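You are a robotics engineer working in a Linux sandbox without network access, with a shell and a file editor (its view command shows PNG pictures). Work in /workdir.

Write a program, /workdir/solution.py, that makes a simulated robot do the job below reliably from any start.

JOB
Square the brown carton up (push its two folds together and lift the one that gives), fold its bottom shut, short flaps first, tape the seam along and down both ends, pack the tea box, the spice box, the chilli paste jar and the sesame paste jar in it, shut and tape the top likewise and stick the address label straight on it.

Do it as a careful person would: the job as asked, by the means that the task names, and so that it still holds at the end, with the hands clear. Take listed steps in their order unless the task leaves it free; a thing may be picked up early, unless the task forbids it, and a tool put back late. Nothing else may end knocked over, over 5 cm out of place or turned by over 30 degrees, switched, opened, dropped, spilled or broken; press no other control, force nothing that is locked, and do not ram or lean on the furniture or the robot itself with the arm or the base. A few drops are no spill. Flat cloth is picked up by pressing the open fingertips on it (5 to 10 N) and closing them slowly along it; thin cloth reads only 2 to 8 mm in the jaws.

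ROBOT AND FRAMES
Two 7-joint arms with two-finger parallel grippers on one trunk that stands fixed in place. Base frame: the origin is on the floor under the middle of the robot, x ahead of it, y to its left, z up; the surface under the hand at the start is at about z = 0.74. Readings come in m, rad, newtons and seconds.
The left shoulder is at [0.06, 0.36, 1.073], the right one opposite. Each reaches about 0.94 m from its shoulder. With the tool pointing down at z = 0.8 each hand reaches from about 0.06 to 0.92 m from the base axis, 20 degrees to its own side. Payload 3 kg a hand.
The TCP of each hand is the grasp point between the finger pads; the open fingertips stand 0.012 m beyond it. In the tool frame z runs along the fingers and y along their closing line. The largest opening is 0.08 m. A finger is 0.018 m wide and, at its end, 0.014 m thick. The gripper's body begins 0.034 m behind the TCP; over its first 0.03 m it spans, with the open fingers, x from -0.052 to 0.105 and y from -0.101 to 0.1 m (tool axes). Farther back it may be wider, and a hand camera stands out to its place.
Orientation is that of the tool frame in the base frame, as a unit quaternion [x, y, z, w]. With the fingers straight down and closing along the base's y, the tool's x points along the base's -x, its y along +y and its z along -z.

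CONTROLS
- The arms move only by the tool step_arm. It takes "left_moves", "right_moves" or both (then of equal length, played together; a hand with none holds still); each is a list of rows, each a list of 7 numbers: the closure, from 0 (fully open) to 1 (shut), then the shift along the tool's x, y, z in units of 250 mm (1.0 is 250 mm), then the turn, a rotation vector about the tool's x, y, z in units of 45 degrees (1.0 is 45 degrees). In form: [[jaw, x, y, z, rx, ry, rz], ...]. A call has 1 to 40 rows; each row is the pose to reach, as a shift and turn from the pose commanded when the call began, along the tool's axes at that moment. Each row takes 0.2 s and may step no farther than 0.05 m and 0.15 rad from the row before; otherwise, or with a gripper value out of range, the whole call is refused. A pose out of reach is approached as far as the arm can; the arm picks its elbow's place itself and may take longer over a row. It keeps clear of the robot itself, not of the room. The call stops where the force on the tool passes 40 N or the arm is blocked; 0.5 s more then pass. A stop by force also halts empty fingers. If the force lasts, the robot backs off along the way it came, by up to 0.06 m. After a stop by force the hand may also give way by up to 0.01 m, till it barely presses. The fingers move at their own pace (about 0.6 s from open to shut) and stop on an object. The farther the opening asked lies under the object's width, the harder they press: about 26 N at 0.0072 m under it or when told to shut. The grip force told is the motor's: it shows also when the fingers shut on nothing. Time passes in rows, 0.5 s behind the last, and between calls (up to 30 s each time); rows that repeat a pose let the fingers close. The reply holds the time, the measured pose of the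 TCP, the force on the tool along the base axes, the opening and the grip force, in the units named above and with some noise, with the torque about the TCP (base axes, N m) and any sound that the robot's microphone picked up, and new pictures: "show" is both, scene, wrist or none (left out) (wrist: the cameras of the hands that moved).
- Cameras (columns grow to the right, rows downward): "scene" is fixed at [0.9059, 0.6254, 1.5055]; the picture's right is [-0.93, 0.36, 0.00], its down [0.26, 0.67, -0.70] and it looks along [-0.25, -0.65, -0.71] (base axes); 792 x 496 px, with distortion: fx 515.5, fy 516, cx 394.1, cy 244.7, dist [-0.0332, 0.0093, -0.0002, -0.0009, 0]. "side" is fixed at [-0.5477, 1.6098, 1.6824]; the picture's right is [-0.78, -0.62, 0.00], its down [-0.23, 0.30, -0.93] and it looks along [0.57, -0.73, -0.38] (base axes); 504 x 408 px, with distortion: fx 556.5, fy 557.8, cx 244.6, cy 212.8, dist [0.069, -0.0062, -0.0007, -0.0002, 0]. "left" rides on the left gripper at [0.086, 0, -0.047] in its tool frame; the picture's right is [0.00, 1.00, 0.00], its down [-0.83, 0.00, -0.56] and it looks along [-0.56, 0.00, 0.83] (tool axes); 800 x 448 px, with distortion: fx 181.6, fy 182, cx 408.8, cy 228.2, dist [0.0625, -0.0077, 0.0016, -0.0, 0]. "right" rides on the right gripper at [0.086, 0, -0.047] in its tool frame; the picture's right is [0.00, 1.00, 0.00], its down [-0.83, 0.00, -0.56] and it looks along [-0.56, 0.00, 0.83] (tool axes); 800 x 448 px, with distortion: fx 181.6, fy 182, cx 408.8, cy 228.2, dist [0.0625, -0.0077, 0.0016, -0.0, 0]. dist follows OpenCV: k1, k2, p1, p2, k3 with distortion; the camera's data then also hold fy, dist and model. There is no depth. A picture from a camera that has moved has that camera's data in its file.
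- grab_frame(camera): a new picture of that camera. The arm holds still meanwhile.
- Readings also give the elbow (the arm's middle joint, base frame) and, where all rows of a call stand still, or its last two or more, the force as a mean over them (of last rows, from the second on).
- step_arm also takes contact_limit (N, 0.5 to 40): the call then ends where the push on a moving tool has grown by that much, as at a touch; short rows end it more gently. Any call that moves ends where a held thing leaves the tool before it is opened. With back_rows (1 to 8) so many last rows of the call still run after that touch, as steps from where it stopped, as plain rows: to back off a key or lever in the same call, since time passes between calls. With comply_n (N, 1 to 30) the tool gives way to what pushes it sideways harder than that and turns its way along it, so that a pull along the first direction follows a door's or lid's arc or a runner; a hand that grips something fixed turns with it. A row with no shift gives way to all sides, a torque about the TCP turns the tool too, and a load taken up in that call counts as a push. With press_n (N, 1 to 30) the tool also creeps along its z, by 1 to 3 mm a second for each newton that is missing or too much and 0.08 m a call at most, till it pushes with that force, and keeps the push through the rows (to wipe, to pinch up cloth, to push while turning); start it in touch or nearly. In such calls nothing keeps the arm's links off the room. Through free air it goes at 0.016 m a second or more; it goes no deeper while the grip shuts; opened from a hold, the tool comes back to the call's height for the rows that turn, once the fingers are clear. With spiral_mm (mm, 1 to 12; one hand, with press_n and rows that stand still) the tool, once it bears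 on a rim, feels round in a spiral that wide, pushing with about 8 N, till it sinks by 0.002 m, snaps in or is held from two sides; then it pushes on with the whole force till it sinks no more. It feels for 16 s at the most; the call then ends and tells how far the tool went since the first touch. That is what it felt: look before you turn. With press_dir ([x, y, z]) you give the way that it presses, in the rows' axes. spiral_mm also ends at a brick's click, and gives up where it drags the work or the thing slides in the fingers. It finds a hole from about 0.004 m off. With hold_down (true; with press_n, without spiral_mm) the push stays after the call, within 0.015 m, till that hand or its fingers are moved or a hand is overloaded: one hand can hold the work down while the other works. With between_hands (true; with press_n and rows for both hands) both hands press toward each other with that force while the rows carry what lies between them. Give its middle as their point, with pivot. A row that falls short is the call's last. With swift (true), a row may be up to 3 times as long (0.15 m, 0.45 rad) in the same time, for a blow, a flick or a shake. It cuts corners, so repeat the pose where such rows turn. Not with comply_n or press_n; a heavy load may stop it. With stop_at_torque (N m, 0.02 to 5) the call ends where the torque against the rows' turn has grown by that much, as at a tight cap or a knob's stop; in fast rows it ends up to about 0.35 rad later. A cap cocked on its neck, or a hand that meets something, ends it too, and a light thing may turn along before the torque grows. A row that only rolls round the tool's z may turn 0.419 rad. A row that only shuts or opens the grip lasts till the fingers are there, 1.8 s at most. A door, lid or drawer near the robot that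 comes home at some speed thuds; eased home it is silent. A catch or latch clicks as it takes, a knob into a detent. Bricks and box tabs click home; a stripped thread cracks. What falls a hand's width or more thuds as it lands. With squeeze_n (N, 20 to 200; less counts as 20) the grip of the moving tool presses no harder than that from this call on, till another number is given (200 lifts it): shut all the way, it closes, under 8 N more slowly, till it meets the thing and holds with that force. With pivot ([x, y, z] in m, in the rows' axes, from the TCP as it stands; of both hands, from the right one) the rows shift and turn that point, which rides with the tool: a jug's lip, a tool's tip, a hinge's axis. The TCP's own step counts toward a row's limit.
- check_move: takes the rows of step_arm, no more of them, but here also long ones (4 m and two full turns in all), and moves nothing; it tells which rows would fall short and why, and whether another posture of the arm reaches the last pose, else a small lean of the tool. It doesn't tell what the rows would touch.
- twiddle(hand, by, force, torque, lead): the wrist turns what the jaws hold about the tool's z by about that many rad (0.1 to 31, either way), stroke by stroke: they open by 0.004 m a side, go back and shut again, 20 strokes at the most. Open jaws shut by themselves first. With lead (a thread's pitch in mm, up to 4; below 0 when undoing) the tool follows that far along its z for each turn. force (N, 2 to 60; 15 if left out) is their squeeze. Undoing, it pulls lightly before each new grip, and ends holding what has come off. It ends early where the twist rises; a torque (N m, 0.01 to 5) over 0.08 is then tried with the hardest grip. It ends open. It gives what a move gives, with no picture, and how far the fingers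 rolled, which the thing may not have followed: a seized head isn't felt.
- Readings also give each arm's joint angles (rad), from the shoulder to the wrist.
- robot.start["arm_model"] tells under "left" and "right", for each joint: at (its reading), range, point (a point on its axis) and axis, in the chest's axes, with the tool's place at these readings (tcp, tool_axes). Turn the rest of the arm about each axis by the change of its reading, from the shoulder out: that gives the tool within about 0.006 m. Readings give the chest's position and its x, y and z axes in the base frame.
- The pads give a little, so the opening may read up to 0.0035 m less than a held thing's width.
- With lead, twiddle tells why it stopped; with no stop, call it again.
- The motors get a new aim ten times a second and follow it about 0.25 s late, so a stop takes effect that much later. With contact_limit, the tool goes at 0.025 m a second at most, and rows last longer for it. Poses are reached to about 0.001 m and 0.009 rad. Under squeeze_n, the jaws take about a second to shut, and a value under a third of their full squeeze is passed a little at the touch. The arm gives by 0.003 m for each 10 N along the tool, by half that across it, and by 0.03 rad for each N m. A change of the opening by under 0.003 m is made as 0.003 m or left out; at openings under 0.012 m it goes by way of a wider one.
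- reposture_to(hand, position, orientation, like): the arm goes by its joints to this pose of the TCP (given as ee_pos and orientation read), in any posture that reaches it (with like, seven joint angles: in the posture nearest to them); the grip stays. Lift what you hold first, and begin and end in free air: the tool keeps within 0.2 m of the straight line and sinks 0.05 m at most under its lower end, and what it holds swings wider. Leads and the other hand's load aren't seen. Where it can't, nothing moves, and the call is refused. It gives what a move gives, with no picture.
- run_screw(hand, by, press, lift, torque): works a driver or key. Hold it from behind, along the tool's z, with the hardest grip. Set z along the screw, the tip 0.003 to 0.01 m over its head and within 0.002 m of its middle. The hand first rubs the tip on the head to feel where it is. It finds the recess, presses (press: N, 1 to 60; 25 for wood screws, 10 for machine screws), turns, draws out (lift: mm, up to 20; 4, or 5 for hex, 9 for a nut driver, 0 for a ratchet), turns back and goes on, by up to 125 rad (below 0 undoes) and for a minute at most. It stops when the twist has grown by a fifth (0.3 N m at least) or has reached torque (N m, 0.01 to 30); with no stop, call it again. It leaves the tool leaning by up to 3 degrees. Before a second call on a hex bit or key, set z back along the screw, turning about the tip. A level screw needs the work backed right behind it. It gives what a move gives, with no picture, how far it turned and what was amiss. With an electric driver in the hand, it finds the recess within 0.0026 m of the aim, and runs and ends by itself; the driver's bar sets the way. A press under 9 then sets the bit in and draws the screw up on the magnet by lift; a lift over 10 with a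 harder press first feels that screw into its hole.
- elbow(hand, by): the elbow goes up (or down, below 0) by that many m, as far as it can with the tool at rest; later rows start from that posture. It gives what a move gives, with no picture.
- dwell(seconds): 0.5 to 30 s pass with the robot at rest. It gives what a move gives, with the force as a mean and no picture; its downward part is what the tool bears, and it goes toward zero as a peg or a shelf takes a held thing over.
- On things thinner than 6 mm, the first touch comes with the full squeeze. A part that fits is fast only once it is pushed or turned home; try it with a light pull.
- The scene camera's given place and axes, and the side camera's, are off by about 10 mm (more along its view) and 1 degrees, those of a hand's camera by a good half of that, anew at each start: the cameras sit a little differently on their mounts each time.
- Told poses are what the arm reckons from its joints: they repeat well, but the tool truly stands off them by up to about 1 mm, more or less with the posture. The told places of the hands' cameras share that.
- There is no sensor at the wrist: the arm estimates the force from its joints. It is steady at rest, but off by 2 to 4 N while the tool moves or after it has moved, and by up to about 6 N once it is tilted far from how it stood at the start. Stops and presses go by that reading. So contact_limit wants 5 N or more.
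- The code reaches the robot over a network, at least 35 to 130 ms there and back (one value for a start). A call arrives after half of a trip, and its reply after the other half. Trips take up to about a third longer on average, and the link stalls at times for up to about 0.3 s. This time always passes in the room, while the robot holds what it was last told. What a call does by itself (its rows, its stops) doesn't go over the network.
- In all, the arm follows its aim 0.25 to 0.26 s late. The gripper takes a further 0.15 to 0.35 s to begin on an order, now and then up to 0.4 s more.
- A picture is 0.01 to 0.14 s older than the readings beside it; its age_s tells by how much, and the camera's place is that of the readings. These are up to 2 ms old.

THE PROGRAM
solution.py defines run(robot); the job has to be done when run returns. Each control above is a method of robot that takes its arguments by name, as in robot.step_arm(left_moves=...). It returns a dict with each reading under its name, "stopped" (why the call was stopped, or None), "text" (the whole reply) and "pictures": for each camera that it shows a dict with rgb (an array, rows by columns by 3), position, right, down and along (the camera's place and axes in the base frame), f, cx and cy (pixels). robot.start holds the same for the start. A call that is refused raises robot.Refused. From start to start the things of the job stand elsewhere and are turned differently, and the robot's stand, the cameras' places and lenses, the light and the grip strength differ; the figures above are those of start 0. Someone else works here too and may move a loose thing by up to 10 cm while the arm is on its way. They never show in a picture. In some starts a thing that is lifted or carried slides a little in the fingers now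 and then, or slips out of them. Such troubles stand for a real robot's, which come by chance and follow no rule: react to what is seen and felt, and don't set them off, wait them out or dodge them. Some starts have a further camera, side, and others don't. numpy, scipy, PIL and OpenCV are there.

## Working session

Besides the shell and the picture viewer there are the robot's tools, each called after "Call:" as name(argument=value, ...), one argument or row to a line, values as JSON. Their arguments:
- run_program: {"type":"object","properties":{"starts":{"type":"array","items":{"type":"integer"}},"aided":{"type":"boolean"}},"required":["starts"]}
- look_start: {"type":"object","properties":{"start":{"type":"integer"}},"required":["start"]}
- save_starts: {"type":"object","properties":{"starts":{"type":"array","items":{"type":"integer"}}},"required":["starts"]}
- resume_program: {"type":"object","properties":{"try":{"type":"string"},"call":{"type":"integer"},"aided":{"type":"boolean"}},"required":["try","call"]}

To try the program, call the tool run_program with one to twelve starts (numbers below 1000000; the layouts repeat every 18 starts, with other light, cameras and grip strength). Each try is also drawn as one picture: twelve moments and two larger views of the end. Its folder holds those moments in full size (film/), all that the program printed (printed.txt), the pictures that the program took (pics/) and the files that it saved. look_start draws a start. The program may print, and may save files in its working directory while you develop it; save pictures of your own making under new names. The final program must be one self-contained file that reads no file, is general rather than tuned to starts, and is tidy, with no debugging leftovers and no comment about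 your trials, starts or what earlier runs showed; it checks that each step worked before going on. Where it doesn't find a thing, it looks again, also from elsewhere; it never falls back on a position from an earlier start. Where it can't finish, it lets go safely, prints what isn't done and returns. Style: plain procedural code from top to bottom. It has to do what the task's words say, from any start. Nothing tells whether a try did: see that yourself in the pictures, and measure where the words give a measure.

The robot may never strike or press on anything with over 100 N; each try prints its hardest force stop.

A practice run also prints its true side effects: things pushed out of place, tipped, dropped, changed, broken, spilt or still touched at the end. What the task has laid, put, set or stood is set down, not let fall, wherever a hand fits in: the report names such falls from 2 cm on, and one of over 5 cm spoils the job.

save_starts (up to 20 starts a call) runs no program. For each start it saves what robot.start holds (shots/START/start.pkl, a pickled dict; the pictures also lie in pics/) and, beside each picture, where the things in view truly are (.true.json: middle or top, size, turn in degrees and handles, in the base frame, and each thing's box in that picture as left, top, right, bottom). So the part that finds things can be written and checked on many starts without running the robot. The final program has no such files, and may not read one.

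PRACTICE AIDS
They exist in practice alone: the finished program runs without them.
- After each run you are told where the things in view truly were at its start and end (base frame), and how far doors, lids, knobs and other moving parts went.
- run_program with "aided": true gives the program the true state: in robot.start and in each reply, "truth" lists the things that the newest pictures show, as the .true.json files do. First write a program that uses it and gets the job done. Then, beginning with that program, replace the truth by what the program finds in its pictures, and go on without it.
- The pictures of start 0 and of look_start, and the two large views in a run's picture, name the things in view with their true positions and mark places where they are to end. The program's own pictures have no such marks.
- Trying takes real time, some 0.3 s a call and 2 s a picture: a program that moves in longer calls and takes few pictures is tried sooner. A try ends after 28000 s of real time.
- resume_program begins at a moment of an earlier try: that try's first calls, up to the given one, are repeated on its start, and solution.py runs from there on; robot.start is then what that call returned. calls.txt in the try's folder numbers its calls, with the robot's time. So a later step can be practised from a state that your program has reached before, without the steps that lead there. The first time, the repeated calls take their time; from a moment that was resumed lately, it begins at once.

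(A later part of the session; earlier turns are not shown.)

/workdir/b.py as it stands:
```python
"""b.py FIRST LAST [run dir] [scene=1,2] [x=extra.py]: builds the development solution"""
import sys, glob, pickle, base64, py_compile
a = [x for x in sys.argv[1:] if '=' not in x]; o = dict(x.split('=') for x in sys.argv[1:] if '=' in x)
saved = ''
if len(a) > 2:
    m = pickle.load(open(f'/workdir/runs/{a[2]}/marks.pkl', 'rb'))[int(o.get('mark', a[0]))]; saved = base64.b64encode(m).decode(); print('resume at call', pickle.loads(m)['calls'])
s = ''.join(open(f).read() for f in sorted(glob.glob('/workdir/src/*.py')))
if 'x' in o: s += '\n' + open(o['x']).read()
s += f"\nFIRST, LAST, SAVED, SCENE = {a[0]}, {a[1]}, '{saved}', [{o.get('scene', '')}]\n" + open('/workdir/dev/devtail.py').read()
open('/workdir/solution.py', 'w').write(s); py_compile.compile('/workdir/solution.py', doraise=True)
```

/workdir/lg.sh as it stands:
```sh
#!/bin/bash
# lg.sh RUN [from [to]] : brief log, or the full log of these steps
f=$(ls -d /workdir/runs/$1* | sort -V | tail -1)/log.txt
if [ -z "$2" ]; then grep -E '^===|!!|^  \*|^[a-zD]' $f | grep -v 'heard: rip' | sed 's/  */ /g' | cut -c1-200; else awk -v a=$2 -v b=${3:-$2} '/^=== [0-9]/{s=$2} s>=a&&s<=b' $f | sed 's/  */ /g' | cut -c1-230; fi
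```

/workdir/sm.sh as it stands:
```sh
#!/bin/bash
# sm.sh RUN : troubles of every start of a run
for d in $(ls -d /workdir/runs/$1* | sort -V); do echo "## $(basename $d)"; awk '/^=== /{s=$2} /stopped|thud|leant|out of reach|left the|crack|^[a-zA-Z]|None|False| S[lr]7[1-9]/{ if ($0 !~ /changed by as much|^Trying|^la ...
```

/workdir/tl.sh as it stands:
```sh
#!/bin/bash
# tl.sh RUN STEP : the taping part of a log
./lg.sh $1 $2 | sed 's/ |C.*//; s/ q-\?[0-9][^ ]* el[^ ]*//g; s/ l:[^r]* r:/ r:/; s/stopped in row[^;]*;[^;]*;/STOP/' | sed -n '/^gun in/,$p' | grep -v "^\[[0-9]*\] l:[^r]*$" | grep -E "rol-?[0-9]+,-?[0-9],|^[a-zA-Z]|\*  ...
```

```bash
cd /workdir && cat dev/devtail.py | head -120; ./tl.sh 090_start41 8 | head -24; ./lg.sh 090_start41 17 | grep '\*' | cut -c1-200
```

```text
# ======== development harness
import pickle, traceback, io, contextlib, base64
np.set_printoptions(precision=3, suppress=True, linewidth=200)
DEV = {'n': 0, 'T': {}, 'R': {}}
def mm(v): return ','.join('%.0f' % (1000 * x) for x in v)
def truth_line(r):
    T = {t['name']: t for t in r.get('truth') or []}
    DEV['T'].update(T); out = []
    if 'brown carton' in T: t = T['brown carton']; out.append(f"C{mm(t['centre'])} y{t['yaw']:.0f} t{t['tilt']}")
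    if 'address label' in T and DEV.get('label'): t = T['address label']; return ' '.join(out) + f" L{mm(t['centre'])} y{t['yaw']} t{t['tilt']} z{mm(t['foot_top_z'])}"
    if 'brown carton inside' in T: out.append('I' + mm(T['brown carton inside']['top']))
    a = {''.join(w[0] for w in n.split()[2:]): t['now'] for n, t in T.items() if 'now' in t}
    w = a.get('lw', a.get('rw', 180 - a.get('bw', np.nan)))
    return ' '.join(out) + ' w%.0f' % w + ''.join(f' {e}:' + '/'.join('%.0f' % a[k + e + 'f'] if k + e + 'f' in a else '.' for k in 'fblr') for e in 'bt') if a else ' '.join(out)
class Spy:
    def __init__(self, robot): self.robot = robot; self.start = robot.start; self.Refused = robot.Refused
    def __getattr__(self, name):
        def call(**kw):
            if DEV.get('scene') and name == 'step_arm' and 'show' not in kw: kw['show'] = 'scene'
            r = getattr(self.robot, name)(**kw); DEV['n'] += 1
            if r.get('pictures'): DEV['R'][DEV['n']] = ({**r, 'pictures': {c: {k: v for k, v in p.items() if k != 'rgb'} for c, p in r['pictures'].items()}}, pickle.dumps({k: v for k, v in state.items() if k not in ('robot', 'reply', 'views')}))
            hs = [h for h in HANDS if h + '_moves' in kw or kw.get('hand') == h or np.linalg.norm(r[h + '_wrist_force']) > 7]
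            extra = [l for l in r['text'].split('\n') if l and not l.startswith(('t:', 'left_', 'right_', 'chest', 'left joints', 'right joints', 'stops so', 'hardest press'))]
            def one(h):
                e = vec(*r[h + '_ee_pos']) - aim(h)[0]
                return f"{h[0]}:{mm(r[h + '_ee_pos'])}" + (f" e{mm(e)}" if abs(e).max() > .0015 else '') + f" F{mm(vec(*r[h + '_wrist_force']) / 1000)} w{r[h + '_width'] * 1000:.0f}" + (' q' + ','.join('%.1f' % q for q in r[h + '_joint angles']) + ' el' + mm(r[h + '_elbow']) if r[h + '_elbow'][1] < -.41 or abs(r[h + '_joint angles'][4]) > 2.4 or abs(r[h + '_joint angles'][6] + .785) > 2.6 or DEV.get('q') else '')
            if not DEV.get('label') and 'held' in state and .018 < r['right_width'] < .035 and 'right' in hs:
                p, R = vec(*r['right_ee_pos']), Rotation.from_quat(r['right_orientation']).as_matrix()
                extra.append('rol' + mm((p + R @ (state['held'][0] + state['held'][1] @ ROLLER) - on_carton(0, 0, 0)) @ rot(Z, state['carton']['pose'][2])) + ' T%.2f a%.1f' % (r['right_torque'][1], Rotation.from_matrix(R @ aim('right')[1].T).as_rotvec(degrees=True)[1]))
            print(f"[{DEV['n']}]", '' if name == 'step_arm' else name, *map(one, hs), DEV.pop('s', ''), '!!' + '; '.join(extra)[:150] if extra and not (name == 'elbow' and 'leant' not in r['text']) else '', '|' + truth_line(r) if kw.get('show') and r.get('truth') else '')
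            return r
        return call
real_interpolate = interpolate
def interpolate(*a):
    rows = real_interpolate(*a)
    DEV['s'] = ' '.join(f"S{h[0]}{1000 * s:.0f}" for h in rows if (s := max(stretch(h, *r[:2]) for r in rows[h])) > .703)
    return rows
def spy_on(fname, key=None):
    f = globals()[fname]
    def g(views, *a):
        res = f(views, *a); c = state.get('carton')
        if fname == 'find_carton': txt = f"{res is not None} {mm(c['pose'][:2])} y{c['pose'][2]:.1f} sk{c.get('skew', 0):.1f} " + '/'.join('%.0f' % c['flaps'][k] for k in FLAPS)
        else: txt = 'None' if res is None else mm(res[:2]) + ' ' + ' '.join('%.1f' % x for x in res[2:])
        t = DEV['T'].get(key or a[0])
        print('  *', fname[5:], a[0] if not key else '', txt, '(' + ' '.join('%.0f' % (100 * x) for x in state.get('note', ())) + ')', f"true {mm(t.get('centre', t.get('top')))} y{t['yaw']:.0f} t{t.get('tilt', '')}" if t else '', truth_line(state['reply']).split(' w')[-1] if fname in ('find_carton', 'find_tube') else '')
        return res
    globals()[fname] = g
for _f, _k in (('find_good', None), ('find_fallen', None), ('find_packed', None), ('find_flat', 'brown carton'), ('find_tube', 'brown carton'), ('find_carton', 'brown carton inside'), ('find_gun', 'red tape gun'), ('find_label', 'address label')): spy_on(_f, _k)
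real_run, real_begin = run, begin
def run(robot):
    buf = io.StringIO(); marks = {}
    def mark(i): marks.setdefault(i, pickle.dumps({**{k: v for k, v in state.items() if k not in ('robot', 'reply', 'views')}, 'calls': DEV['n']}))
    def dev_begin(robot):
        real_begin(robot)
        if SAVED:
            s = pickle.loads(base64.b64decode(SAVED)); DEV['n'] = s.pop('calls'); state.update(s)
    def wrapped(i, name, step):
        def go():
            mark(i); print(f"=== {i} {name} t={state['reply']['t']}"); DEV['scene'] = i in SCENE; DEV['label'] = 'label' in name
            try: step()
            except Exception:
                print('failed', ' < '.join(f'{f.name}:{f.lineno}' for f in traceback.extract_tb(__import__('sys').exc_info()[2])[::-1][:4]), traceback.format_exc().strip().split('\n')[-1][:100]); raise
            mark(i + 1)
        return go
    globals()['begin'] = dev_begin
    STEPS[:] = [(name, wrapped(i, name, step)) for i, (name, step) in enumerate(STEPS)][FIRST:LAST + 1]
    with contextlib.redirect_stdout(buf):
        try: real_run(Spy(robot))
        except Exception: print('crashed', traceback.format_exc().strip().split('\n')[-1])
    open('log.txt', 'w').write(buf.getvalue()); pickle.dump(marks, open('marks.pkl', 'wb')); pickle.dump(DEV['R'], open('replies.pkl', 'wb'))
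gun in hand [0.4 0.4 2.9] 0.59
[102] F-1,0,-1 w22 !!rol131,1,-49 T-0.11 a-0.3 
[104] F-1,-0,-1 w22 !!rol123,0,-49 T-0.10 a0.1 
[105] e2,-1,1 F3,-1,-1 w26 !!rip; rol88,2,-35 T-0.82 a-1.3 
[106] e2,-1,1 F4,-1,-1 w26 !!rol85,2,-35 T-0.86 a-1.6 
[107] e2,-1,2 F5,-1,-1 w27 !!rol82,2,-35 T-0.93 a-1.7 
[108] F-2,1,-3 w22 !!rip; rol101,0,23 T-0.08 a0.1 
[109] F-2,1,-3 w22 !!rol101,0,23 T-0.07 a0.1 
[110] e0,0,16 F-2,1,-2 w22 !!rip; stopped in row 7 (right hand): the force on the tool changed by as
slid 5.8 0.0
[112] e1,-1,3 F0,-0,8 w22 !!rip, rip; rol35,0,11 T0.22 a0.1 
[113] e0,-1,3 F-1,0,8 w22 !!rol35,-0,11 T0.29 a0.2 
[114] e0,-1,3 F-1,0,7 w22 !!rol35,0,11 T0.18 a0.1 
[115] F-2,-0,7 w22 !!rip, rip, rip, rip; rol-99,-0,10 T-0.39 a-1.0 
[116] F-2,-0,7 w22 !!rol-99,-0,10 T-0.32 a-1.1 
[117] e0,1,-3 F-3,0,-2 w22 !!rol-123,0,-9 T0.32 a0.2 
[119] e1,0,-2 F-2,1,-1 w22 !!rol-123,0,-18 T0.33 a-0.1 
[120] e-1,0,-3 F-8,0,-2 w26 !!rip; rol-100,-1,15 T0.70 a0.5 
[121] e-2,0,-3 F-9,0,-2 w27 !!rip; rol-97,-0,15 T0.77 a0.7 
[122] e-1,1,-3 F-8,1,-1 w27 !!rip; rol-95,-1,-15 T0.81 a0.8 
[123] e-1,1,-2 F-7,1,-2 w28 !!snap; rol-82,-1,-25 T0.68 a0.4 
[124] e-0,0,-3 F-2,2,-3 w24 !!rol-139,-0,-51 T0.17 a-0.5 
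 * gun 633,-480 5.9 0.0 (179) true 633,-480,769 y6 t0 
tape 3 4 4 4 4 7 6 7 7 7 8 7 7 7 6 8 8 8 8 9 7 7 7 7 7 7 7 7 7 7
 * carton True 552,30 y0.3 sk-2.7 43/49/85/85 (89 0) true 556,30,748 y-180 t 88 b:90/90/./. t:48/43/89/88
```

```bash
cd /workdir && ./sm.sh 090 120 8 | grep -E '##|tape|roller'; cat snd.sh; grep -h '^slid' runs/090*/log.txt runs/087*/log.txt | tr '\n' ';'
```

```text
## 090_start37
18: failed move:136 < roll_tape:1794 < tape_seam:1838 < go:2096 RuntimeError: stopped in row 2 (right hand): the force o
18: failed move:136 < roll_tape:1772 < tape_seam:1838 < go:2096 RuntimeError: stopped in row 3 (left hand): the force on
18: tape444557777777777000000567666766
18: failed tape_seam:1844 < go:2096 RuntimeError: the tape has gaps
## 090_start38
18: tape434446665666666000007777777776
18: failed tape_seam:1844 < go:2096 RuntimeError: the tape has gaps
## 090_start39
## 090_start40
## 090_start41
18: failed press_wall:1745 < roll_tape:1788 < tape_seam:1838 < go:2096 RuntimeError: the roller does not bear on the car
18: failed press_wall:1745 < roll_tape:1788 < tape_seam:1838 < go:2096 RuntimeError: the roller does not bear on the car
## 090_start42
## 090_start43
## 090_start44
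## 090_start45
## 090_start46
8: failed move:136 < roll_tape:1801 < tape_seam:1838 < go:2096 RuntimeError: stopped in row 23 (right hand): the held th
## 090_start47
8: tape444456667777777000386667777777
8: failed tape_seam:1844 < go:2096 RuntimeError: the tape has gaps
## 090_start48
#!/bin/bash
# snd.sh RUN : sounds of each taping, by roller place
for d in $(ls -d /workdir/runs/$1* | sort -V); do awk -v d=$(basename $d) '/^=== /{s=$2} /^gun in hand/{printf "\n%s %s:", d, s} /heard: .*rol-?[0-9]/{match($0,/heard: [a-z, ]*/); h=substr($0,RSTART+7,RLENGTH-7); gsub(/rip/,"r",h); gsub(/snap/,"S",h); gsub(/[, ]/,"",h); match($0,/rol-?[0-9]+,-?[0-9]+,-?[0-9]+/); split(substr($0,RSTART+3,RLENGTH-3),p,","); n=split($0,a," w"); printf " %s@%s,%s/%d", h, p[1], p[3], a[n]+0}' $d/log.txt; done; echo
slid 2.0 0.0;slid -5.0 0.0;slid 1.8 0.0;slid 1.4 0.0;slid 5.8 0.0;slid 4.3 0.0;slid 3.7 0.0;slid 0.6 0.0;slid 1.1 0.0;slid 5.8 0.0;slid 2.7 0.0;slid -0.3 15.9;slid 1.9 0.0;slid 1.2 0.0;slid 0.6 0.0;slid 0.4 0.0;slid 1.4 0.0;slid 1.0 0.0;slid 1.6 0.0;slid -1.0 0.0;slid 6.6 0.0;slid 4.5 0.0;slid 7.8 0.0;slid 7.1 0.0;slid 6.0 0.0;slid 6.3 0.0;slid 5.6 0.0;slid 3.0 0.0;slid 0.9 0.0;slid 0.8 0.0;slid 0.9 0.0;slid 2.2 0.0;slid 2.4 0.0;slid 2.7 0.0;slid 1.7 0.0;slid 5.6 0.0;slid 4.3 0.0;slid 5.3 0.0;slid 6.2 0.0;slid 5.1 0.0;slid 1.1 0.0;slid 1.7 0.0;slid 9.3 0.0;slid 3.8 0.0;slid 4.8 0.0;slid 4.5 0.0;slid 5.8 0.0;slid 5.3 0.0;
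```

```bash
cd /workdir && ./snd.sh 090 | cut -c4-200; ./snd.sh 087 | cut -c4-200; ls runs/090_start41/film
```

```text
_start37 8: r@118,-47/22 r@102,23/22 rr@35,12/22 rrrr@-99,11/22 r@-118,-12/22 r@-113,-41/23 S@-109,-44/23
_start37 18: r@111,-47/22 r@105,22/22 S@-107,12/22
_start37 18:
_start37 18: r@116,-46/22 r@102,23/22 rr@34,11/22 rS@-100,11/22 r@-95,-41/30 r@-90,-42/32 r@-83,-43/34 r@-139,-49/33 S@142,-17/22
_start37 18: r@116,-46/22 r@102,23/22 rr@34,12/22 rrrr@-99,11/22 r@-119,-11/22 r@-114,-42/23 SrSrSrSr@-110,-44/24
_start38 8: r@97,-38/25 r@101,23/22 rr@36,12/22 rrrr@-98,11/22 r@-105,6/24 r@-104,-24/25 S@-93,-32/25
_start38 18: r@96,-39/25 r@102,23/22 rr@35,11/22 rrrr@-100,11/22 S@-85,-37/27
_start38 18: r@95,-38/25 r@102,23/22 rr@36,12/22 rrrr@-96,11/22 r@-105,6/25 r@-104,-25/25 SrSrSrSr@-94,-33/26
_start40 8: r@119,-47/22 r@102,23/22 rr@37,12/22 rrrr@-98,11/22 r@-122,-18/22 r@-115,-45/22 S@-113,-48/22
_start40 18: r@119,-48/22 r@102,23/22 rr@35,12/22 rrrr@-99,11/22 r@-119,-15/22 r@-118,-46/22 S@-117,-48/22
_start41 8: r@88,-35/26 r@101,23/22 rr@35,11/22 rrrr@-99,10/22 r@-100,15/26 r@-97,15/27 r@-95,-15/27 S@-82,-25/28
_start41 18: r@88,-35/26 r@106,22/22 S@-103,8/22
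_start41 18:
_start42 8: r@116,-47/22 r@101,23/22 rr@36,12/22 rrrr@-98,11/22 r@-117,-13/22 r@-115,-42/22 S@-111,-45/23
_start42 18: r@117,-47/22 r@101,23/22 rr@36,11/22 rrrr@-98,11/22 r@-117,-13/23 r@-116,-45/23 SrSrSrSr@-113,-47/23
_start43 8: r@118,-47/22 r@101,23/22 rr@37,12/22 rrrr@-96,11/22 r@-116,-14/22 r@-115,-45/22 S@-113,-48/22
_start43 18: r@119,-47/22 r@102,23/22 rr@35,12/22 rrrr@-99,12/22 r@-119,-13/22 r@-119,-44/22 S@-116,-47/22
_start44 8: r@119,-47/22 r@101,22/22 rr@35,12/22 rrrr@-98,11/22 r@-117,-13/22 r@-113,-44/22 S@-110,-47/22
_start44 18: r@118,-47/22 r@101,23/22 rr@35,12/22 rrrr@-98,11/22 r@-119,-14/22 r@-118,-45/22 S@-115,-47/22
_start45 8: r@119,-47/22 r@102,23/22 rr@34,11/22 rrrr@-101,11/22 r@-118,-12/22 r@-115,-43/22 S@-112,-46/23
_start45 18: r@118,-47/22 r@102,23/22 rr@37,12/22 rrrr@-97,11/22 r@-118,-14/22 r@-117,-45/22 S@-114,-47/23
_start46 8: r@91,-36/25 r@102,24/22 rr@35,12/22 rrrr@-99,11/22 r@-101,13/26 r@-97,-17/27 S@-84,-27/27
_start46 18: r@91,-36/26 r@103,22/22 rr@36,12/22 rrrr@-97,11/22 r@-102,11/26 r@-101,-19/27 SrS@-88,-29/27
_start47 8: r@89,-36/26 r@102,22/22 rr@35,12/22 rrrr@-99,11/22 r@-100,16/27 S@-83,-32/28
_start47 8: r@90,-35/26 r@101,23/22 rr@34,12/22 rrrr@-99,10/22 r@-100,16/26 r@-99,-15/27 S@-85,-26/27
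_start47 18: r@89,-35/26 r@102,23/22 rr@36,12/22 rrrr@-99,11/22 r@-101,15/26 r@-98,15/27 rSr@-96,-15/28 S@-83,-26/28
_start48 8: r@89,-35/25 r@102,23/22 rr@35,12/22 rrrr@-98,11/22 r@-101,15/26 r@-97,15/27 r@-96,-16/27 S@-83,-26/27
_start48 18: r@89,-36/26 r@102,23/22 rr@35,12/22 rrrr@-98,11/22 rr@-101,15/27 rSr@-101,-16/27 S@-87,-26/27

_start18 8: r@116,-47/22 r@101,24/22 rr@35,12/22 rrrr@-99,11/22 r@-118,-13/22 r@-112,-42/23 S@-108,-45/23
_start18 18: r@116,-47/22 r@101,23/22 rr@34,12/22 rrrr@-100,11/22 r@-113,-42/23 SrSrS@-109,-45/24
_start20 8: r@119,-48/22 r@101,23/22 rr@35,12/22 rrrr@-99,11/22 r@-118,-13/22 r@-114,-44/22 S@-111,-47/22
_start20 18: r@119,-47/22 r@102,23/22 rr@35,12/22 rrrr@-99,11/22 r@-119,-15/22 r@-118,-46/22 S@-116,-48/23
_start23 8: r@112,-45/23 r@102,23/22 rr@36,12/22 rrrr@-97,11/22 r@-113,-8/23 r@-112,-39/23 S@-107,-43/24
_start23 18: r@110,-44/23 r@101,23/22 rr@35,11/22 rrrr@-100,11/22 r@-115,-6/23 r@-113,-36/23 S@-107,-41/24
_start24 8: r@118,-47/22 r@103,23/22 rr@35,12/22 rrrr@-99,11/22 r@-119,-13/22 r@-117,-43/22 S@-114,-45/23
_start24 18: r@118,-47/22 r@101,24/22 rr@34,12/22 rrrr@-98,11/22 r@-119,-13/22 r@-118,-44/22 S@-114,-46/23
_start26 8: r@89,-36/26 r@102,23/22 rr@35,12/22 rrrr@-98,11/22 r@-122,-9/22 r@-99,-16/27 S@-85,-26/27
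_start26 18: r@88,-35/26 r@102,24/22 rr@35,12/22 rrrr@-98,11/22 rr@-101,15/27 rSr@-100,-15/27 S@-87,-26/27
_start28 8: r@89,-35/26 r@101,23/22 rr@36,12/22 rrrrr@-98,9/22 r@-101,14/26 S@-81,-31/28
_start28 8: r@89,-35/26 r@102,23/22 rr@34,11/22 rrrr@-99,10/22 r@-100,15/26 r@-96,-16/27 S@-83,-26/27
_start28 18: r@89,-36/26 r@101,23/22 rr@36,12/22 rrrr@-99,9/22 r@-100,15/26 r@-98,-16/26 SrSrS@-85,-26/27
_start29 8: r@118,-48/22 r@102,23/22 rr@35,12/22 rrrr@-100,11/22 r@-118,-11/22 r@-111,-42/22 S@-107,-45/23
_start29 18: r@118,-47/22 r@102,23/22 rr@35,12/22 rrrr@-100,11/22 r@-119,-12/22 r@-115,-43/22 S@-112,-45/23
_start32 8: r@103,-41/24 r@101,23/22 rr@35,12/22 rrrr@-98,8/23 r@-122,-12/22 r@-107,-1/24 r@-104,-1/24 r@-102,-31/25 S@-94,-38/25
_start32 18: r@102,-42/24 r@102,23/22 rr@35,12/22 rrrr@-99,11/22 r@-109,-0/24 r@-108,-31/24 S@-100,-37/25
_start33 8: r@90,-36/25 r@101,23/22 rr@36,12/22 rrrr@-97,10/22 r@-100,15/26 r@-98,-15/27 S@-85,-25/27
_start33 18: r@89,-36/26 r@102,23/22 rr@36,12/22 rrrr@-97,11/22 r@-101,14/26 rSr@-99,-16/27 S@-87,-26/27
_start34 8: r@89,-35/26 r@101,24/22 rr@37,11/22 rrrr@-99,8/23 r@-121,-11/22 r@-99,14/26 r@-98,-16/27 S@-84,-27/27
_start34 18: r@89,-35/26 r@102,23/22 rr@36,11/22 rrrr@-97,10/22 r@-101,14/26 r@-98,-16/27 SrS@-85,-26/27
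00_0s.png
01_48s.png
02_74s.png
03_115s.png
04_172s.png
05_219s.png
06_308s.png
07_389s.png
08_538s.png
09_741s.png
10_826s.png
11_964s.png
```

```bash
cd /workdir && for d in runs/090_* runs/087_*; do grep -A3 '^gun in hand' $d/log.txt | grep -E '^\[' | sed 's/ r:.*//; s/  */ /g' | awk 'NR%3!=1' | cut -d' ' -f3- | tr '\n' '|'; echo " $(basename $d)"; done; cat x1.py; python3 b.py 18 18 090_start41 scene=18 x=x1.py
```

```text
e0,-0,2 F1,0,6 w51|e1,-1,6 F-2,1,14 w50 |e-0,-1,3 F-2,-4,7 w52|e-0,-1,9 F-7,0,23 w51 |e1,3,8 F-6,8,22 w52|e3,3,16 F1,2,4 w52 !!stopped in row 3 (left hand): the force on the tool passed its limit at 42 N (the readings are from after the stop); the commanded pose is now the mea |e0,1,3 F-0,3,8 w52|e1,-1,5 F-3,-2,14 w51 |F0,1,0 w52|e1,-1,5 F-3,1,13 w52 | 090_start37
e-0,-0,3 F-1,1,8 w52|e-0,-1,6 F-1,-0,14 w50 |e0,1,3 F-0,-1,8 w51|e0,-0,5 F-3,1,13 w51 |F1,1,1 w52|e-1,-0,5 F-3,3,14 w52 | 090_start38
 090_start39
e0,-0,3 F2,0,8 w52|e0,-1,6 F-1,1,14 w52 |e0,0,2 F1,-0,8 w52|e1,0,5 F1,-2,14 w51 | 090_start40
e0,-0,3 F-0,0,7 w51|e0,-1,5 F-4,-1,13 w50 |e0,-2,2 F-2,-4,7 w51|e-0,-3,10 F-7,-5,27 w50 |e0,0,2 F-2,1,8 w52|e0,-0,12 F-6,2,29 w52 | 090_start41
e0,-0,2 F2,1,5 w52|e0,-1,6 F2,2,12 w51 |e1,0,2 F2,2,4 w51|e0,0,5 F-0,1,12 w51 | 090_start42
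e1,0,3 F0,0,7 w51|e1,-0,7 F-0,2,17 w51|e1,-0,2 F1,2,7 w51|e1,-0,6 F-0,2,16 w51 | 090_start43
e0,-1,3 F1,2,9 w52|e1,-1,6 F0,2,13 w51 |e0,-0,2 F-1,-1,8 w52|e1,-0,5 F-2,-1,15 w51 | 090_start44
e1,-0,3 F1,1,8 w52|e0,-0,6 F-2,1,13 w51 |e0,-1,2 F0,1,8 w52|e0,-0,5 F-3,3,15 w51 | 090_start45
e0,-1,2 F-2,-0,6 w52|e0,-1,6 F-3,0,15 w50 |e1,-0,2 F1,0,9 w52|e1,-0,5 F-1,-2,15 w51| 090_start46
e0,-1,2 F-1,-2,8 w51|e0,-1,6 F-0,0,14 w50 |F-2,0,2 w52|e-0,-1,5 F-4,1,12 w52 |e0,-0,3 F-0,-1,8 w52|e1,-0,5 F-2,-1,11 w50| 090_start47
e-0,-1,3 F1,-0,5 w51|e-0,-2,5 F0,1,12 w50 |e0,0,2 F0,-1,7 w52|e1,0,5 F1,-0,14 w51 | 090_start48
e-1,-2,3 F1,-0,7 w52|e-1,-1,6 F0,1,12 w51 |e1,0,2 F-0,1,6 w52|e1,-0,5 F-0,0,13 w51| 087_start18
e0,-1,3 F0,1,7 w51|e0,-1,5 F-0,0,13 w51 |e0,-0,2 F-0,-2,7 w51|e1,-0,5 F-2,-1,13 w51 | 087_start20
 087_start22
e-0,0,2 F-1,-1,5 w52|e-0,-1,6 F-1,1,13 w51 |e-0,0,2 F1,0,3 w51|e0,-0,5 F-3,0,11 w51 | 087_start23
e-1,-1,3 F-1,0,8 w51|e-1,-1,6 F-2,0,15 w51 |e0,-1,2 F0,-0,9 w51|e0,-0,5 F-2,1,15 w51 | 087_start24
e0,-1,3 F1,-1,8 w51|e0,-1,6 F0,-0,13 w51 |e-0,0,2 F1,1,7 w51|e0,0,5 F-1,-1,14 w50 | 087_start26
e1,0,2 F-0,-0,9 w52|e1,-1,5 F1,1,16 w51 |F0,2,2 w52|e0,-2,6 F-2,2,16 w52 |e1,0,3 F2,2,8 w52|e1,-1,5 F-1,0,13 w50 | 087_start28
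e1,-1,3 F-1,-1,9 w51|e1,-1,6 F-2,1,14 w50 |e1,-0,2 F-1,1,7 w51|e0,-1,5 F-3,-2,12 w51 | 087_start29
 087_start31
e1,-1,3 F-2,-0,8 w51|e1,-1,6 F2,-1,16 w50 |e0,0,3 F1,0,8 w51|e0,-0,5 F-0,1,13 w50 | 087_start32
e-0,-0,2 F1,-1,6 w51|e-0,-1,6 F-0,-1,14 w50 |e0,-0,2 F1,-1,7 w52|e0,-0,5 F2,-1,13 w51 | 087_start33
e-0,-1,2 F-0,-1,7 w52|e-1,-1,5 F-4,-1,14 w50 |e1,0,3 F-1,-1,6 w52|e1,-1,5 F-2,-3,13 w50 | 087_start34
def attempt(step, robot):
    step()
resume at call 251
```

Call:
resume_program(
  try="090_start41",
  call=251,
  aided=true,
)

```text
start 41: the program ran to its end; ended at 755 s after 64 calls; force stops 1, the hardest at 40 N; side effects: none; picture: runs/091_start41/film.png
truly, at the start (base frame, m): brown carton middle [0.595, -0.055, 0.742], turned -90.0 degrees; tea box middle [0.774, 0.159, 0.777], turned 61.0 degrees; brown carton inside top [0.55, -0.055, 0.818], turned -90.0 degrees; spice box middle [0.573, 0.183, 0.775], turned -171.0 degrees; chilli paste jar middle [0.437, 0.126, 0.777], turned -61.0 degrees; sesame paste jar middle [0.687, 0.281, 0.773], turned -143.0 degrees; address label middle [0.8, -0.36, 0.815], turned -90.0 degrees; brown carton back wall middle [0.595, -0.205, 0.751], turned to 178.0 degrees (shut 90.0, open 0.0); brown carton back bottom flap middle [0.506, -0.205, 0.751], turned to 0.0 degrees (shut 90.0, open 0.0); brown carton right bottom flap middle [0.51, -0.235, 0.744], turned to -0.0 degrees (shut 90.0, open 0.0); brown carton back top flap middle [0.684, -0.205, 0.751], turned to 0.0 degrees (shut 90.0, open 0.0); brown carton front bottom flap middle [0.506, -0.055, 0.742], turned to 0.0 degrees (shut 90.0, open 0.0); brown carton left wall middle [0.595, -0.025, 0.748], turned to 2.0 degrees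 (shut 90.0, open 0.0); red tape gun middle [0.629, -0.498, 0.769], turned 5.0 degrees; brown carton left bottom flap middle [0.51, -0.025, 0.748], turned to 0.0 degrees (shut 90.0, open 0.0); brown carton front top flap middle [0.684, -0.055, 0.742], turned to 0.0 degrees (shut 90.0, open 0.0)
truly, at the end (base frame, m): brown carton middle [0.584, -0.044, 0.792], turned 180.0 degrees; tea box middle [0.537, 0.065, 0.785], turned 90.0 degrees; brown carton inside top [0.584, 0.032, 0.748], turned 180.0 degrees; spice box middle [0.623, 0.066, 0.782], turned -90.0 degrees; chilli paste jar middle [0.625, -0.007, 0.784], turned -61.0 degrees; sesame paste jar middle [0.537, -0.006, 0.78], turned 127.0 degrees; address label middle [0.8, -0.36, 0.815], turned -90.0 degrees; red tape gun middle [0.64, -0.479, 0.769], turned 6.0 degrees; brown carton back top flap middle [0.578, 0.071, 0.843], turned to 90.3 degrees (shut 90.0, open 0.0); brown carton back wall middle [0.578, 0.109, 0.792], turned to 92.6 degrees (shut 90.0, open 0.0); brown carton right top flap middle [0.512, 0.034, 0.839], turned to 90.0 degrees (shut 90.0, open 0.0); label feeder middle [0.826, -0.36, 0.777], turned -90.0 degrees; brown carton left top flap middle [0.649, 0.031, 0.839], turned to 90.0 degrees (shut 90.0, open 0.0); brown carton front top flap middle [0.584, -0.006, 0.843], turned to 90.3 degrees (shut 90.0, open 0.0)
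truly, parts that move: brown carton back wall turns from 90 (shut) to 0 (open) degrees: 178 at the start, 45.1 to 178 on the way, 92.6 at the end; brown carton back bottom flap turns from 90 (shut) to 0 (open) degrees: 0 at the start, 0 to 90.3 on the way, 90 at the end; brown carton right bottom flap turns from 90 (shut) to 0 (open) degrees: -0 at the start, -0 to 110 on the way, 89.7 at the end; brown carton back top flap turns from 90 (shut) to 0 (open) degrees: 0 at the start, -100.7 to 90.3 on the way, 90.3 at the end; brown carton front bottom flap turns from 90 (shut) to 0 (open) degrees: 0 at the start, 0 to 90.3 on the way, 90 at the end; brown carton left wall turns from 90 (shut) to 0 (open) degrees: 2 at the start, 2 to 134.9 on the way, 87.4 at the end; brown carton left bottom flap turns from 90 (shut) to 0 (open) degrees: 0 at the start, 0 to 108.5 on the way, 89.7 at the end; brown carton front top flap turns from 90 (shut) to 0 (open) degrees: 0 at the start, -101.1 to 90.3 on the way, 90.3 at the end
```

```bash
cd /workdir && ./lg.sh 091_start41 18 | sed 's/ q-\?[0-9][^ ]* el[^ ]*//g; s/|C[^w]*w/w/' | sed -n '/^gun in/,$p' | cut -c1-200 | head -34; ls runs/091_start41/pics | grep scene.png | tr '\n' ' ' | cut -c1-600
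```

```text
gun in hand [-0.2 0.4 2.9] 0.63
[271] l:509,30,932 F-1,-0,-0 w52 w88 b:./././90 t:48/43/89/88
[272] l:510,30,866 e1,0,2 F-1,-1,6 w52 r:760,29,976 F-1,0,-0 w22 !!rol131,1,-50 T-0.08 a-0.2 w88 b:./90/./90 t:80/80/89/90
[273] l:510,30,857 e1,-0,5 F-3,-2,12 w51 w88 b:./90/./90 t:90/90/90/90
[274] l:510,30,857 e1,-0,5 F-3,-2,12 w51 r:754,28,977 F-0,0,0 w22 !!rol124,0,-49 T-0.17 a-0.2 w88 b:./90/./90 t:90/90/90/90
[275] l:510,30,857 e1,-0,5 F-3,-2,12 w51 r:752,29,977 F4,-0,-1 w26 !!heard: rip; rol87,4,-35 T-0.87 a-1.5 w88 b:./90/./90 t:90/90/90/90
[276] l:510,30,857 e1,-0,5 F-3,-2,12 w51 r:748,29,977 F4,0,-1 w26 !!rol84,3,-35 T-0.88 a-1.6 w88 b:./90/./90 t:90/90/90/90
[277] l:510,30,857 e1,-0,5 F-3,-2,12 w51 r:746,28,978 e2,-1,1 F4,1,-1 w27 !!rol82,4,-35 T-0.80 a-1.6 w88 b:./90/./90 t:90/90/90/90
[278] l:510,30,857 e1,-0,5 F-3,-2,11 w51 r:732,29,1049 F-1,1,-1 w22 !!heard: rip; rol101,-1,24 T-0.01 a0.1 w88 b:./90/./90 t:90/90/90/90
[279] l:510,30,857 e1,-0,5 F-3,-2,12 w51 r:732,29,1049 F-2,1,-1 w22 !!rol101,0,24 T-0.02 a0.2 w88 b:./90/./90 t:90/90/90/90
[280] r:732,29,1042 e-0,-0,15 F-2,0,3 w22 !!heard: rip; stopped in row 8 (right hand): the force on the tool changed by as much as was asked; the commanded pose now lies on the row's line, as fa |C583
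slid 5.0 0.0
[281] l:511,30,857 e1,-0,5 F-1,2,12 w52 w88 b:./90/./90 t:90/90/90/90
[282] l:511,30,857 e1,-0,5 F-0,2,11 w52 r:666,29,1043 e1,0,4 F-0,1,6 w22 !!heard: rip, rip; rol36,1,12 T0.24 a-0.2 w88 b:./90/./90 t:90/90/90/90
[283] l:581,94,882 F-1,-1,0 w80 r:666,30,1042 e1,0,3 F-1,1,8 w22 !!rol36,1,12 T0.26 a0.0 w88 b:./90/./. t:90/90/90/90
[284] l:582,94,859 e1,-0,6 F-1,-1,18 w80 w88 b:./90/./. t:90/90/90/90
[285] l:582,94,859 e2,-1,6 F-1,-2,18 w80 r:446,29,1043 F-1,0,6 w22 !!heard: rip, rip, rip, rip; rol-99,-1,9 T-0.43 a-1.0 w88 b:./90/./. t:90/90/90/90
[286] l:622,94,859 e1,-1,6 F-2,-2,16 w80 w88 b:./90/90/. t:90/90/90/90
[287] l:622,94,859 e1,-1,6 F-2,-2,16 w80 r:314,29,963 e0,-1,-3 F-3,0,-2 w22 !!rol-122,-1,-9 T0.24 a0.2 w88 b:./90/90/. t:90/90/90/90
[288] l:622,86,858 e1,-1,6 F-3,-0,15 w80 w88 b:./90/90/. t:90/90/90/90
[289] l:622,86,858 e1,-1,6 F-2,-1,13 w80 r:307,29,945 e1,-1,-3 F-2,0,-2 w22 !!rol-122,-0,-18 T0.35 a-0.3 w88 b:./90/90/. t:90/90/90/90
[290] l:622,86,858 e1,-1,6 F-1,-1,13 w80 r:308,29,944 e-1,-1,-4 F-8,0,-2 w27 !!heard: rip, rip; rol-100,-2,14 T0.85 a0.7 w87 b:./90/90/. t:90/90/90/9
[291] l:622,86,858 e1,-1,6 F-2,-1,13 w80 r:308,28,911 e-1,-2,-4 F-8,1,-1 w27 !!heard: rip; rol-98,-2,-16 T0.79 a0.7 w87 b:./90/90/. t:90/90/90/90
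[292] l:622,86,858 e2,-1,6 F-1,-1,12 w80 r:367,28,962 e-1,-2,-3 F-7,0,-2 w27 !!heard: snap, rip, snap; rol-85,-2,-26 T0.80 a0.6 w87 b:./90/90/. t:90/90/90/90
[293] l:622,86,858 e2,-1,6 F-2,-1,12 w80 r:346,29,960 e1,-1,-3 F-2,1,-1 w24 !!rol-137,-1,-51 T0.16 a-0.5 w87 b:./90/90/. t:90/90/90/90
[294] l:580,247,971 F-2,-1,0 w80 w87 b:./90/./90 t:90/90/90/90
[295] r:525,-198,950 e2,-1,-1 F1,1,-3 w22 !!rol90,-262,-16 T0.19 a-0.5 w87 b:90/90/./. t:90/90/90/90
[296] r:504,-197,863 e2,-0,-2 F-1,0,-4 w22 !!rol107,-261,-31 T0.14 a-0.2 w87 b:90/././90 t:90/90/90/90
[297] reposture_to r:502,-197,865 F-1,0,-4 w22 !!rol104,-261,-29 T0.17 a-0.2 
[298] r:504,-499,850 F-1,0,-4 w22 !!rol110,-544,-45 T0.25 a0.1 w87 b:./90/./. t:90/90/90/90
[299] r:588,-501,782 F-2,2,-3 w22 !!rol200,-544,-62 T-0.23 a-0.5 w87 b:./90/./. t:90/90/90/90
[300] r:589,-501,771 F-1,1,-2 w22 !!rol201,-546,-72 T-0.28 a-0.7 w87 b:./90/./. t:90/90/90/90
[301] r:588,-501,840 F-1,2,-0 w48 w87 b:./90/./. t:90/90/90/90
[302] r:588,-475,910 F-1,2,-1 w48 w87 b:./90/./. t:90/90/90/90
297_scene.png 298_scene.png 299_scene.png 300_scene.png 301_scene.png 306_scene.png 308_scene.png 309_scene.png 310_scene.png 311_scene.png 313_scene.png 316_scene.png 317_scene.png 318_scene.png 319_scene.png 320_scene.png 321_scene.png 322_scene.png 323_scene.png 324_scene.png 325_scene.png 326_scene.png 327_scene.png 328_scene.png 329_scene.png 330_scene.png 331_scene.png 332_scene.png 333_scene.png 334_scene.png 335_scene.png 336_scene.png 337_scene.png 338_scene.png 339_scene.png 340_scene.png 341_scene.png 343_scene.png 344_scene.png 345_scene.png 346_scene.png 347_scene.png 349_scene.pn
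```

```bash
cd /workdir && for a in "090_start38 18" "090_start47 8" "087_start28 8"; do echo "## $a"; ./lg.sh $a | sed 's/ q-\?[0-9][^ ]* el[^ ]*//g; s/|C[^w]*w/w/' | awk '/rol-9[0-9],-?[0-9],(8|9|1[0-2]) .*/{if(!p && !done)p=1} /^gun in/{done=0} p{print} /rol-1[34][0-9],/{p=0;done=1} /\* carton|^tape/{print}' | sed 's/ r:[^ ]*/ |/; s/ l:[^ ]*//; s/heard: //' | cut -c1-140; done
```

```text
## 090_start38 18
 * carton True 600,30 y-1.6 sk-2.7 44/49/84/85 (90 0) true 605,30,748 y178 t 88 b:90/90/./. t:49/43/89/88
 * carton True 600,38 y-3.4 sk-2.7 79/81/83/84 (88 -0) true 604,37,748 y177 t 87 b:90/90/./. t:90/90/90/90
tape 4 3 4 4 4 6 6 6 5 6 6 6 6 6 6 0 0 0 0 0 7 7 7 7 7 7 7 7 7 6
 * carton True 601,37 y-3.4 sk-2.6 81/81/84/84 (88 0) true 604,37,748 y177 t 87 b:90/90/./. t:90/90/90/90
[345] e2,0,6 F1,1,15 w80 | e1,-1,2 F5,-0,7 w22 !!rip, rip, rip, rip; rol-96,1,11 T-0.46 a-1.7 
[346] e2,1,6 F0,0,16 w80 | e0,-0,2 F4,0,9 w22 !!rol-96,1,11 T-0.32 a-1.8 
[347] e2,1,6 F-0,1,14 w80 | e0,0,-4 F3,-0,-2 w22 !!rol-122,0,-9 T0.37 a-0.1 
[348] e2,0,6 F-1,2,14 w80 
[349] e2,0,6 F-1,2,14 w80 | e1,0,-4 F3,0,-3 w22 !!rol-122,1,-19 T0.22 a-0.5 
[350] e2,0,6 F1,2,13 w80 | e-2,0,-5 F-4,1,-3 w25 !!rip; rol-105,-0,6 T0.95 a0.6 
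[351] e2,0,6 F1,1,14 w80 | e-2,1,-5 F-3,-0,-3 w25 !!rip; rol-104,1,-25 T0.96 a0.9 
[352] e2,0,6 F1,2,14 w80 | e-3,-0,-4 F-4,-0,-2 w26 !!snap, rip, snap, rip, snap, rip, snap, rip; rol-94,-1,-33 T1.05 a0.5 
[353] e2,0,6 F2,1,13 w80 | e1,-0,-4 F3,1,-3 w25 !!rol-137,-0,-51 T0.25 a-0.9 
 * carton True 601,39 y-2.8 sk-2.7 80/80/84/84 (91 0) true 605,38,748 y177 t 87 b:90/90/./. t:90/90/90/90
tape 4 4 4 5 4 6 7 6 6 6 5 5 6 6 5 10 10 9 9 10 6 6 6 7 6 6 7 6 7 6
 * carton True 601,38 y-3.0 sk-2.9 80/80/83/84 (90 0) true 605,38,748 y177 t 87 b:90/90/./. t:90/90/90/90
## 090_start47 8
[126] e1,-0,7 F-2,-0,16 w80 | e0,-1,2 F-1,-0,3 w22 !!rip, rip, rip, rip; rol-99,-2,11 T-0.18 a-0.8 
[127] e1,0,7 F-3,-0,20 w80 
[128] e1,-0,7 F-3,-1,20 w80 | e0,-2,-2 F-4,-1,-6 w22 !!rol-122,-2,-7 T0.52 a0.1 
[129] e2,-1,6 F0,2,12 w80 
[130] e2,-1,6 F-2,2,13 w80 | e0,-2,-1 F-3,1,-6 w22 !!rol-123,-2,-18 T0.47 a0.2 
[131] e2,-1,6 F2,0,12 w80 | e-1,-1,-2 F-9,2,-6 w27 !!rip; rol-100,-2,16 T0.80 a0.8 
[132] e2,-1,6 F2,0,12 w80 | e-2,-2,-2 F-10,2,-6 w27 !!rol-100,-2,-14 T1.07 a1.0 
[133] e2,-1,6 F2,0,12 w80 | e-2,-1,-2 F-10,0,-5 w27 !!rol-98,-1,-17 T1.12 a1.0 
[134] e2,-1,6 F2,0,13 w80 | e-2,-1,-2 F-10,2,-4 w28 !!rol-97,-1,-20 T0.98 a1.0 
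[135] e2,-1,6 F2,1,12 w80 | e-2,-1,-1 F-12,-0,-4 w28 !!snap; rol-83,-0,-32 T0.81 a0.8 
[136] e2,-1,6 F-0,2,13 w80 | e0,-2,-1 F-2,-2,-5 w25 !!rol-139,-2,-50 T0.46 a-0.0 
 * carton True 649,31 y-2.8 sk2.4 81/78/83/83 (88 -1) true 647,30,911 y-3 t 88 b:90/90/90/90 t:1/1/./.
tape 4 4 4 4 5 6 6 6 7 7 7 7 7 7 7 0 0 0 3 8 6 6 6 7 7 7 7 7 7 7
 * carton True 649,31 y-2.7 sk2.5 80/79/83/83 (89 -1) true 647,30,911 y-3 t 88 b:90/90/90/90 t:1/1/./.
[183] e1,-0,7 F-2,-1,17 w80 | F0,1,3 w22 !!rip, rip, rip, rip; rol-99,-0,10 T-0.20 a-1.1 
[184] e1,1,6 F-2,-1,16 w80 
[185] e1,1,6 F-2,-1,17 w80 | e1,-1,-3 F-3,-1,-7 w22 !!rol-121,-1,-8 T0.49 a-0.1 
[186] e2,0,7 F-1,0,12 w80 
[187] e2,-0,7 F-2,0,11 w80 | e1,-1,-2 F-3,-1,-6 w22 !!rol-123,-1,-18 T0.37 a0.0 
[188] e2,-0,6 F1,-2,10 w80 | e-1,0,-3 F-9,0,-6 w26 !!rip; rol-100,-0,16 T0.86 a0.7 
[189] e3,-0,6 F1,-1,10 w79 | e-1,-0,-2 F-7,1,-5 w27 !!rip; rol-99,-0,-15 T0.89 a0.9 
[190] e3,-0,6 F1,-1,10 w79 | e-0,-0,-2 F-9,0,-5 w27 !!snap; rol-85,-1,-26 T0.68 a0.7 
[191] e2,-0,6 F2,-1,10 w79 | e0,-1,-2 F-3,-0,-6 w25 !!rol-138,-1,-50 T0.23 a-0.5 
 * carton True 651,32 y-1.2 sk2.4 80/80/84/84 (87 -1) true 649,32,911 y-1 t 88 b:90/90/90/90 t:1/1/./.
tape 4 4 4 5 5 6 6 6 6 7 7 7 7 7 7 7 8 8 8 9 6 6 6 6 6 7 6 6 7 6
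 * carton True 652,32 y-1.3 sk2.6 80/80/83/84 (89 -1) true 649,32,911 y-1 t 88 b:90/90/90/90 t:1/1/./.
## 087_start28 8
[116] e2,-0,7 F-1,1,20 w80 | e1,-2,-0 F3,-1,3 w22 !!rip, rip, rip, rip, rip; rol-98,-1,9 T-0.27 a-1.1 
[117] e1,0,7 F-1,-0,19 w80 
[118] e1,-0,7 F0,-1,19 w80 | e0,-2,-3 F2,0,-5 w22 !!rol-122,-1,-9 T0.17 a-0.1 
[119] e3,-1,7 F-0,0,14 w80 
[120] e3,-1,7 F-1,1,14 w80 | e1,-3,-3 F1,0,-5 w22 !!rol-122,-2,-19 T0.16 a0.0 
[121] e3,-1,7 F1,0,13 w80 | e-2,-2,-4 F-4,-0,-6 w26 !!rip; rol-101,-2,14 T0.75 a0.8 
[122] e3,-1,7 F1,-0,13 w80 | e-1,-2,-4 F-4,-0,-6 w26 !!rol-97,-2,13 T0.85 a0.9 
[123] e3,-1,7 F2,-0,13 w80 | e-2,-2,-4 F-4,-0,-5 w27 !!rol-96,-1,-16 T1.00 a0.8 
[124] e3,-1,7 F2,-0,13 w80 | e-2,-1,-4 F-4,1,-6 w27 !!rol-95,-0,-20 T0.86 a1.0 
[125] e3,-1,7 F2,0,13 w80 | e-2,-1,-3 F-5,-0,-3 w28 !!snap; rol-81,-2,-31 T0.71 a0.7 
[126] e3,-1,7 F2,0,13 w80 | e0,-3,-3 F2,-1,-6 w24 !!rol-137,-3,-51 T0.19 a-0.7 
 * carton True 584,29 y-0.1 sk1.7 81/81/83/83 (94 -1) true 582,29,911 y1 t 88 b:90/90/90/90 t:1/2/./.
tape 3 3 3 3 4 6 6 7 6 7 7 7 6 6 6 0 0 0 4 9 7 7 7 7 7 7 7 7 7 7
 * carton True 584,29 y0.4 sk2.2 82/80/83/83 (95 -1) true 582,29,911 y1 t 88 b:90/90/90/90 t:1/2/./.
[173] e1,0,7 F-1,1,20 w80 | F2,0,1 w22 !!rip, rip, rip, rip; rol-99,-0,10 T-0.37 a-1.0 
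[174] e1,-0,7 F-3,-1,20 w80 
[175] e1,-0,7 F-2,-1,20 w80 | e-0,-1,-3 F1,0,-6 w22 !!rol-123,-1,-9 T0.31 a0.3 
[176] e2,-1,7 F0,1,15 w80 
[177] e2,-1,7 F1,1,14 w80 | e0,-1,-3 F2,-1,-6 w22 !!rol-122,-0,-18 T0.15 a-0.3 
[178] e2,-1,7 F2,0,13 w80 | e-1,0,-3 F-2,0,-7 w26 !!rip; rol-100,-0,15 T0.57 a0.6 
[179] e2,-1,7 F2,0,13 w80 | e-2,0,-3 F-4,-0,-6 w26 !!rol-97,-0,15 T0.79 a0.7 
[180] e2,-1,7 F2,0,13 w80 | e-1,0,-3 F-3,-0,-5 w27 !!rip; rol-96,1,-16 T0.84 a1.0 
[181] e2,-1,7 F2,0,13 w80 | e-2,0,-2 F-3,1,-6 w27 !!snap; rol-83,-0,-26 T0.96 a0.7 
[182] e2,-1,7 F2,1,13 w80 | e0,-1,-2 F2,0,-6 w24 !!rol-138,-1,-51 T0.35 a-0.4 
 * carton True 584,30 y0.7 sk2.2 82/81/84/84 (94 -0) true 581,30,911 y1 t 88 b:90/90/90/90 t:1/2/./.
tape 4 3 3 4 4 6 6 6 6 7 7 7 7 6 6 7 8 9 8 9 7 7 7 7 7 7 7 7 6 7
 * carton True 583,31 y0.5 sk2.0 82/80/84/84 (95 -0) true 581,30,911 y1 t 88 b:90/90/90/90 t:1/2/./.
```

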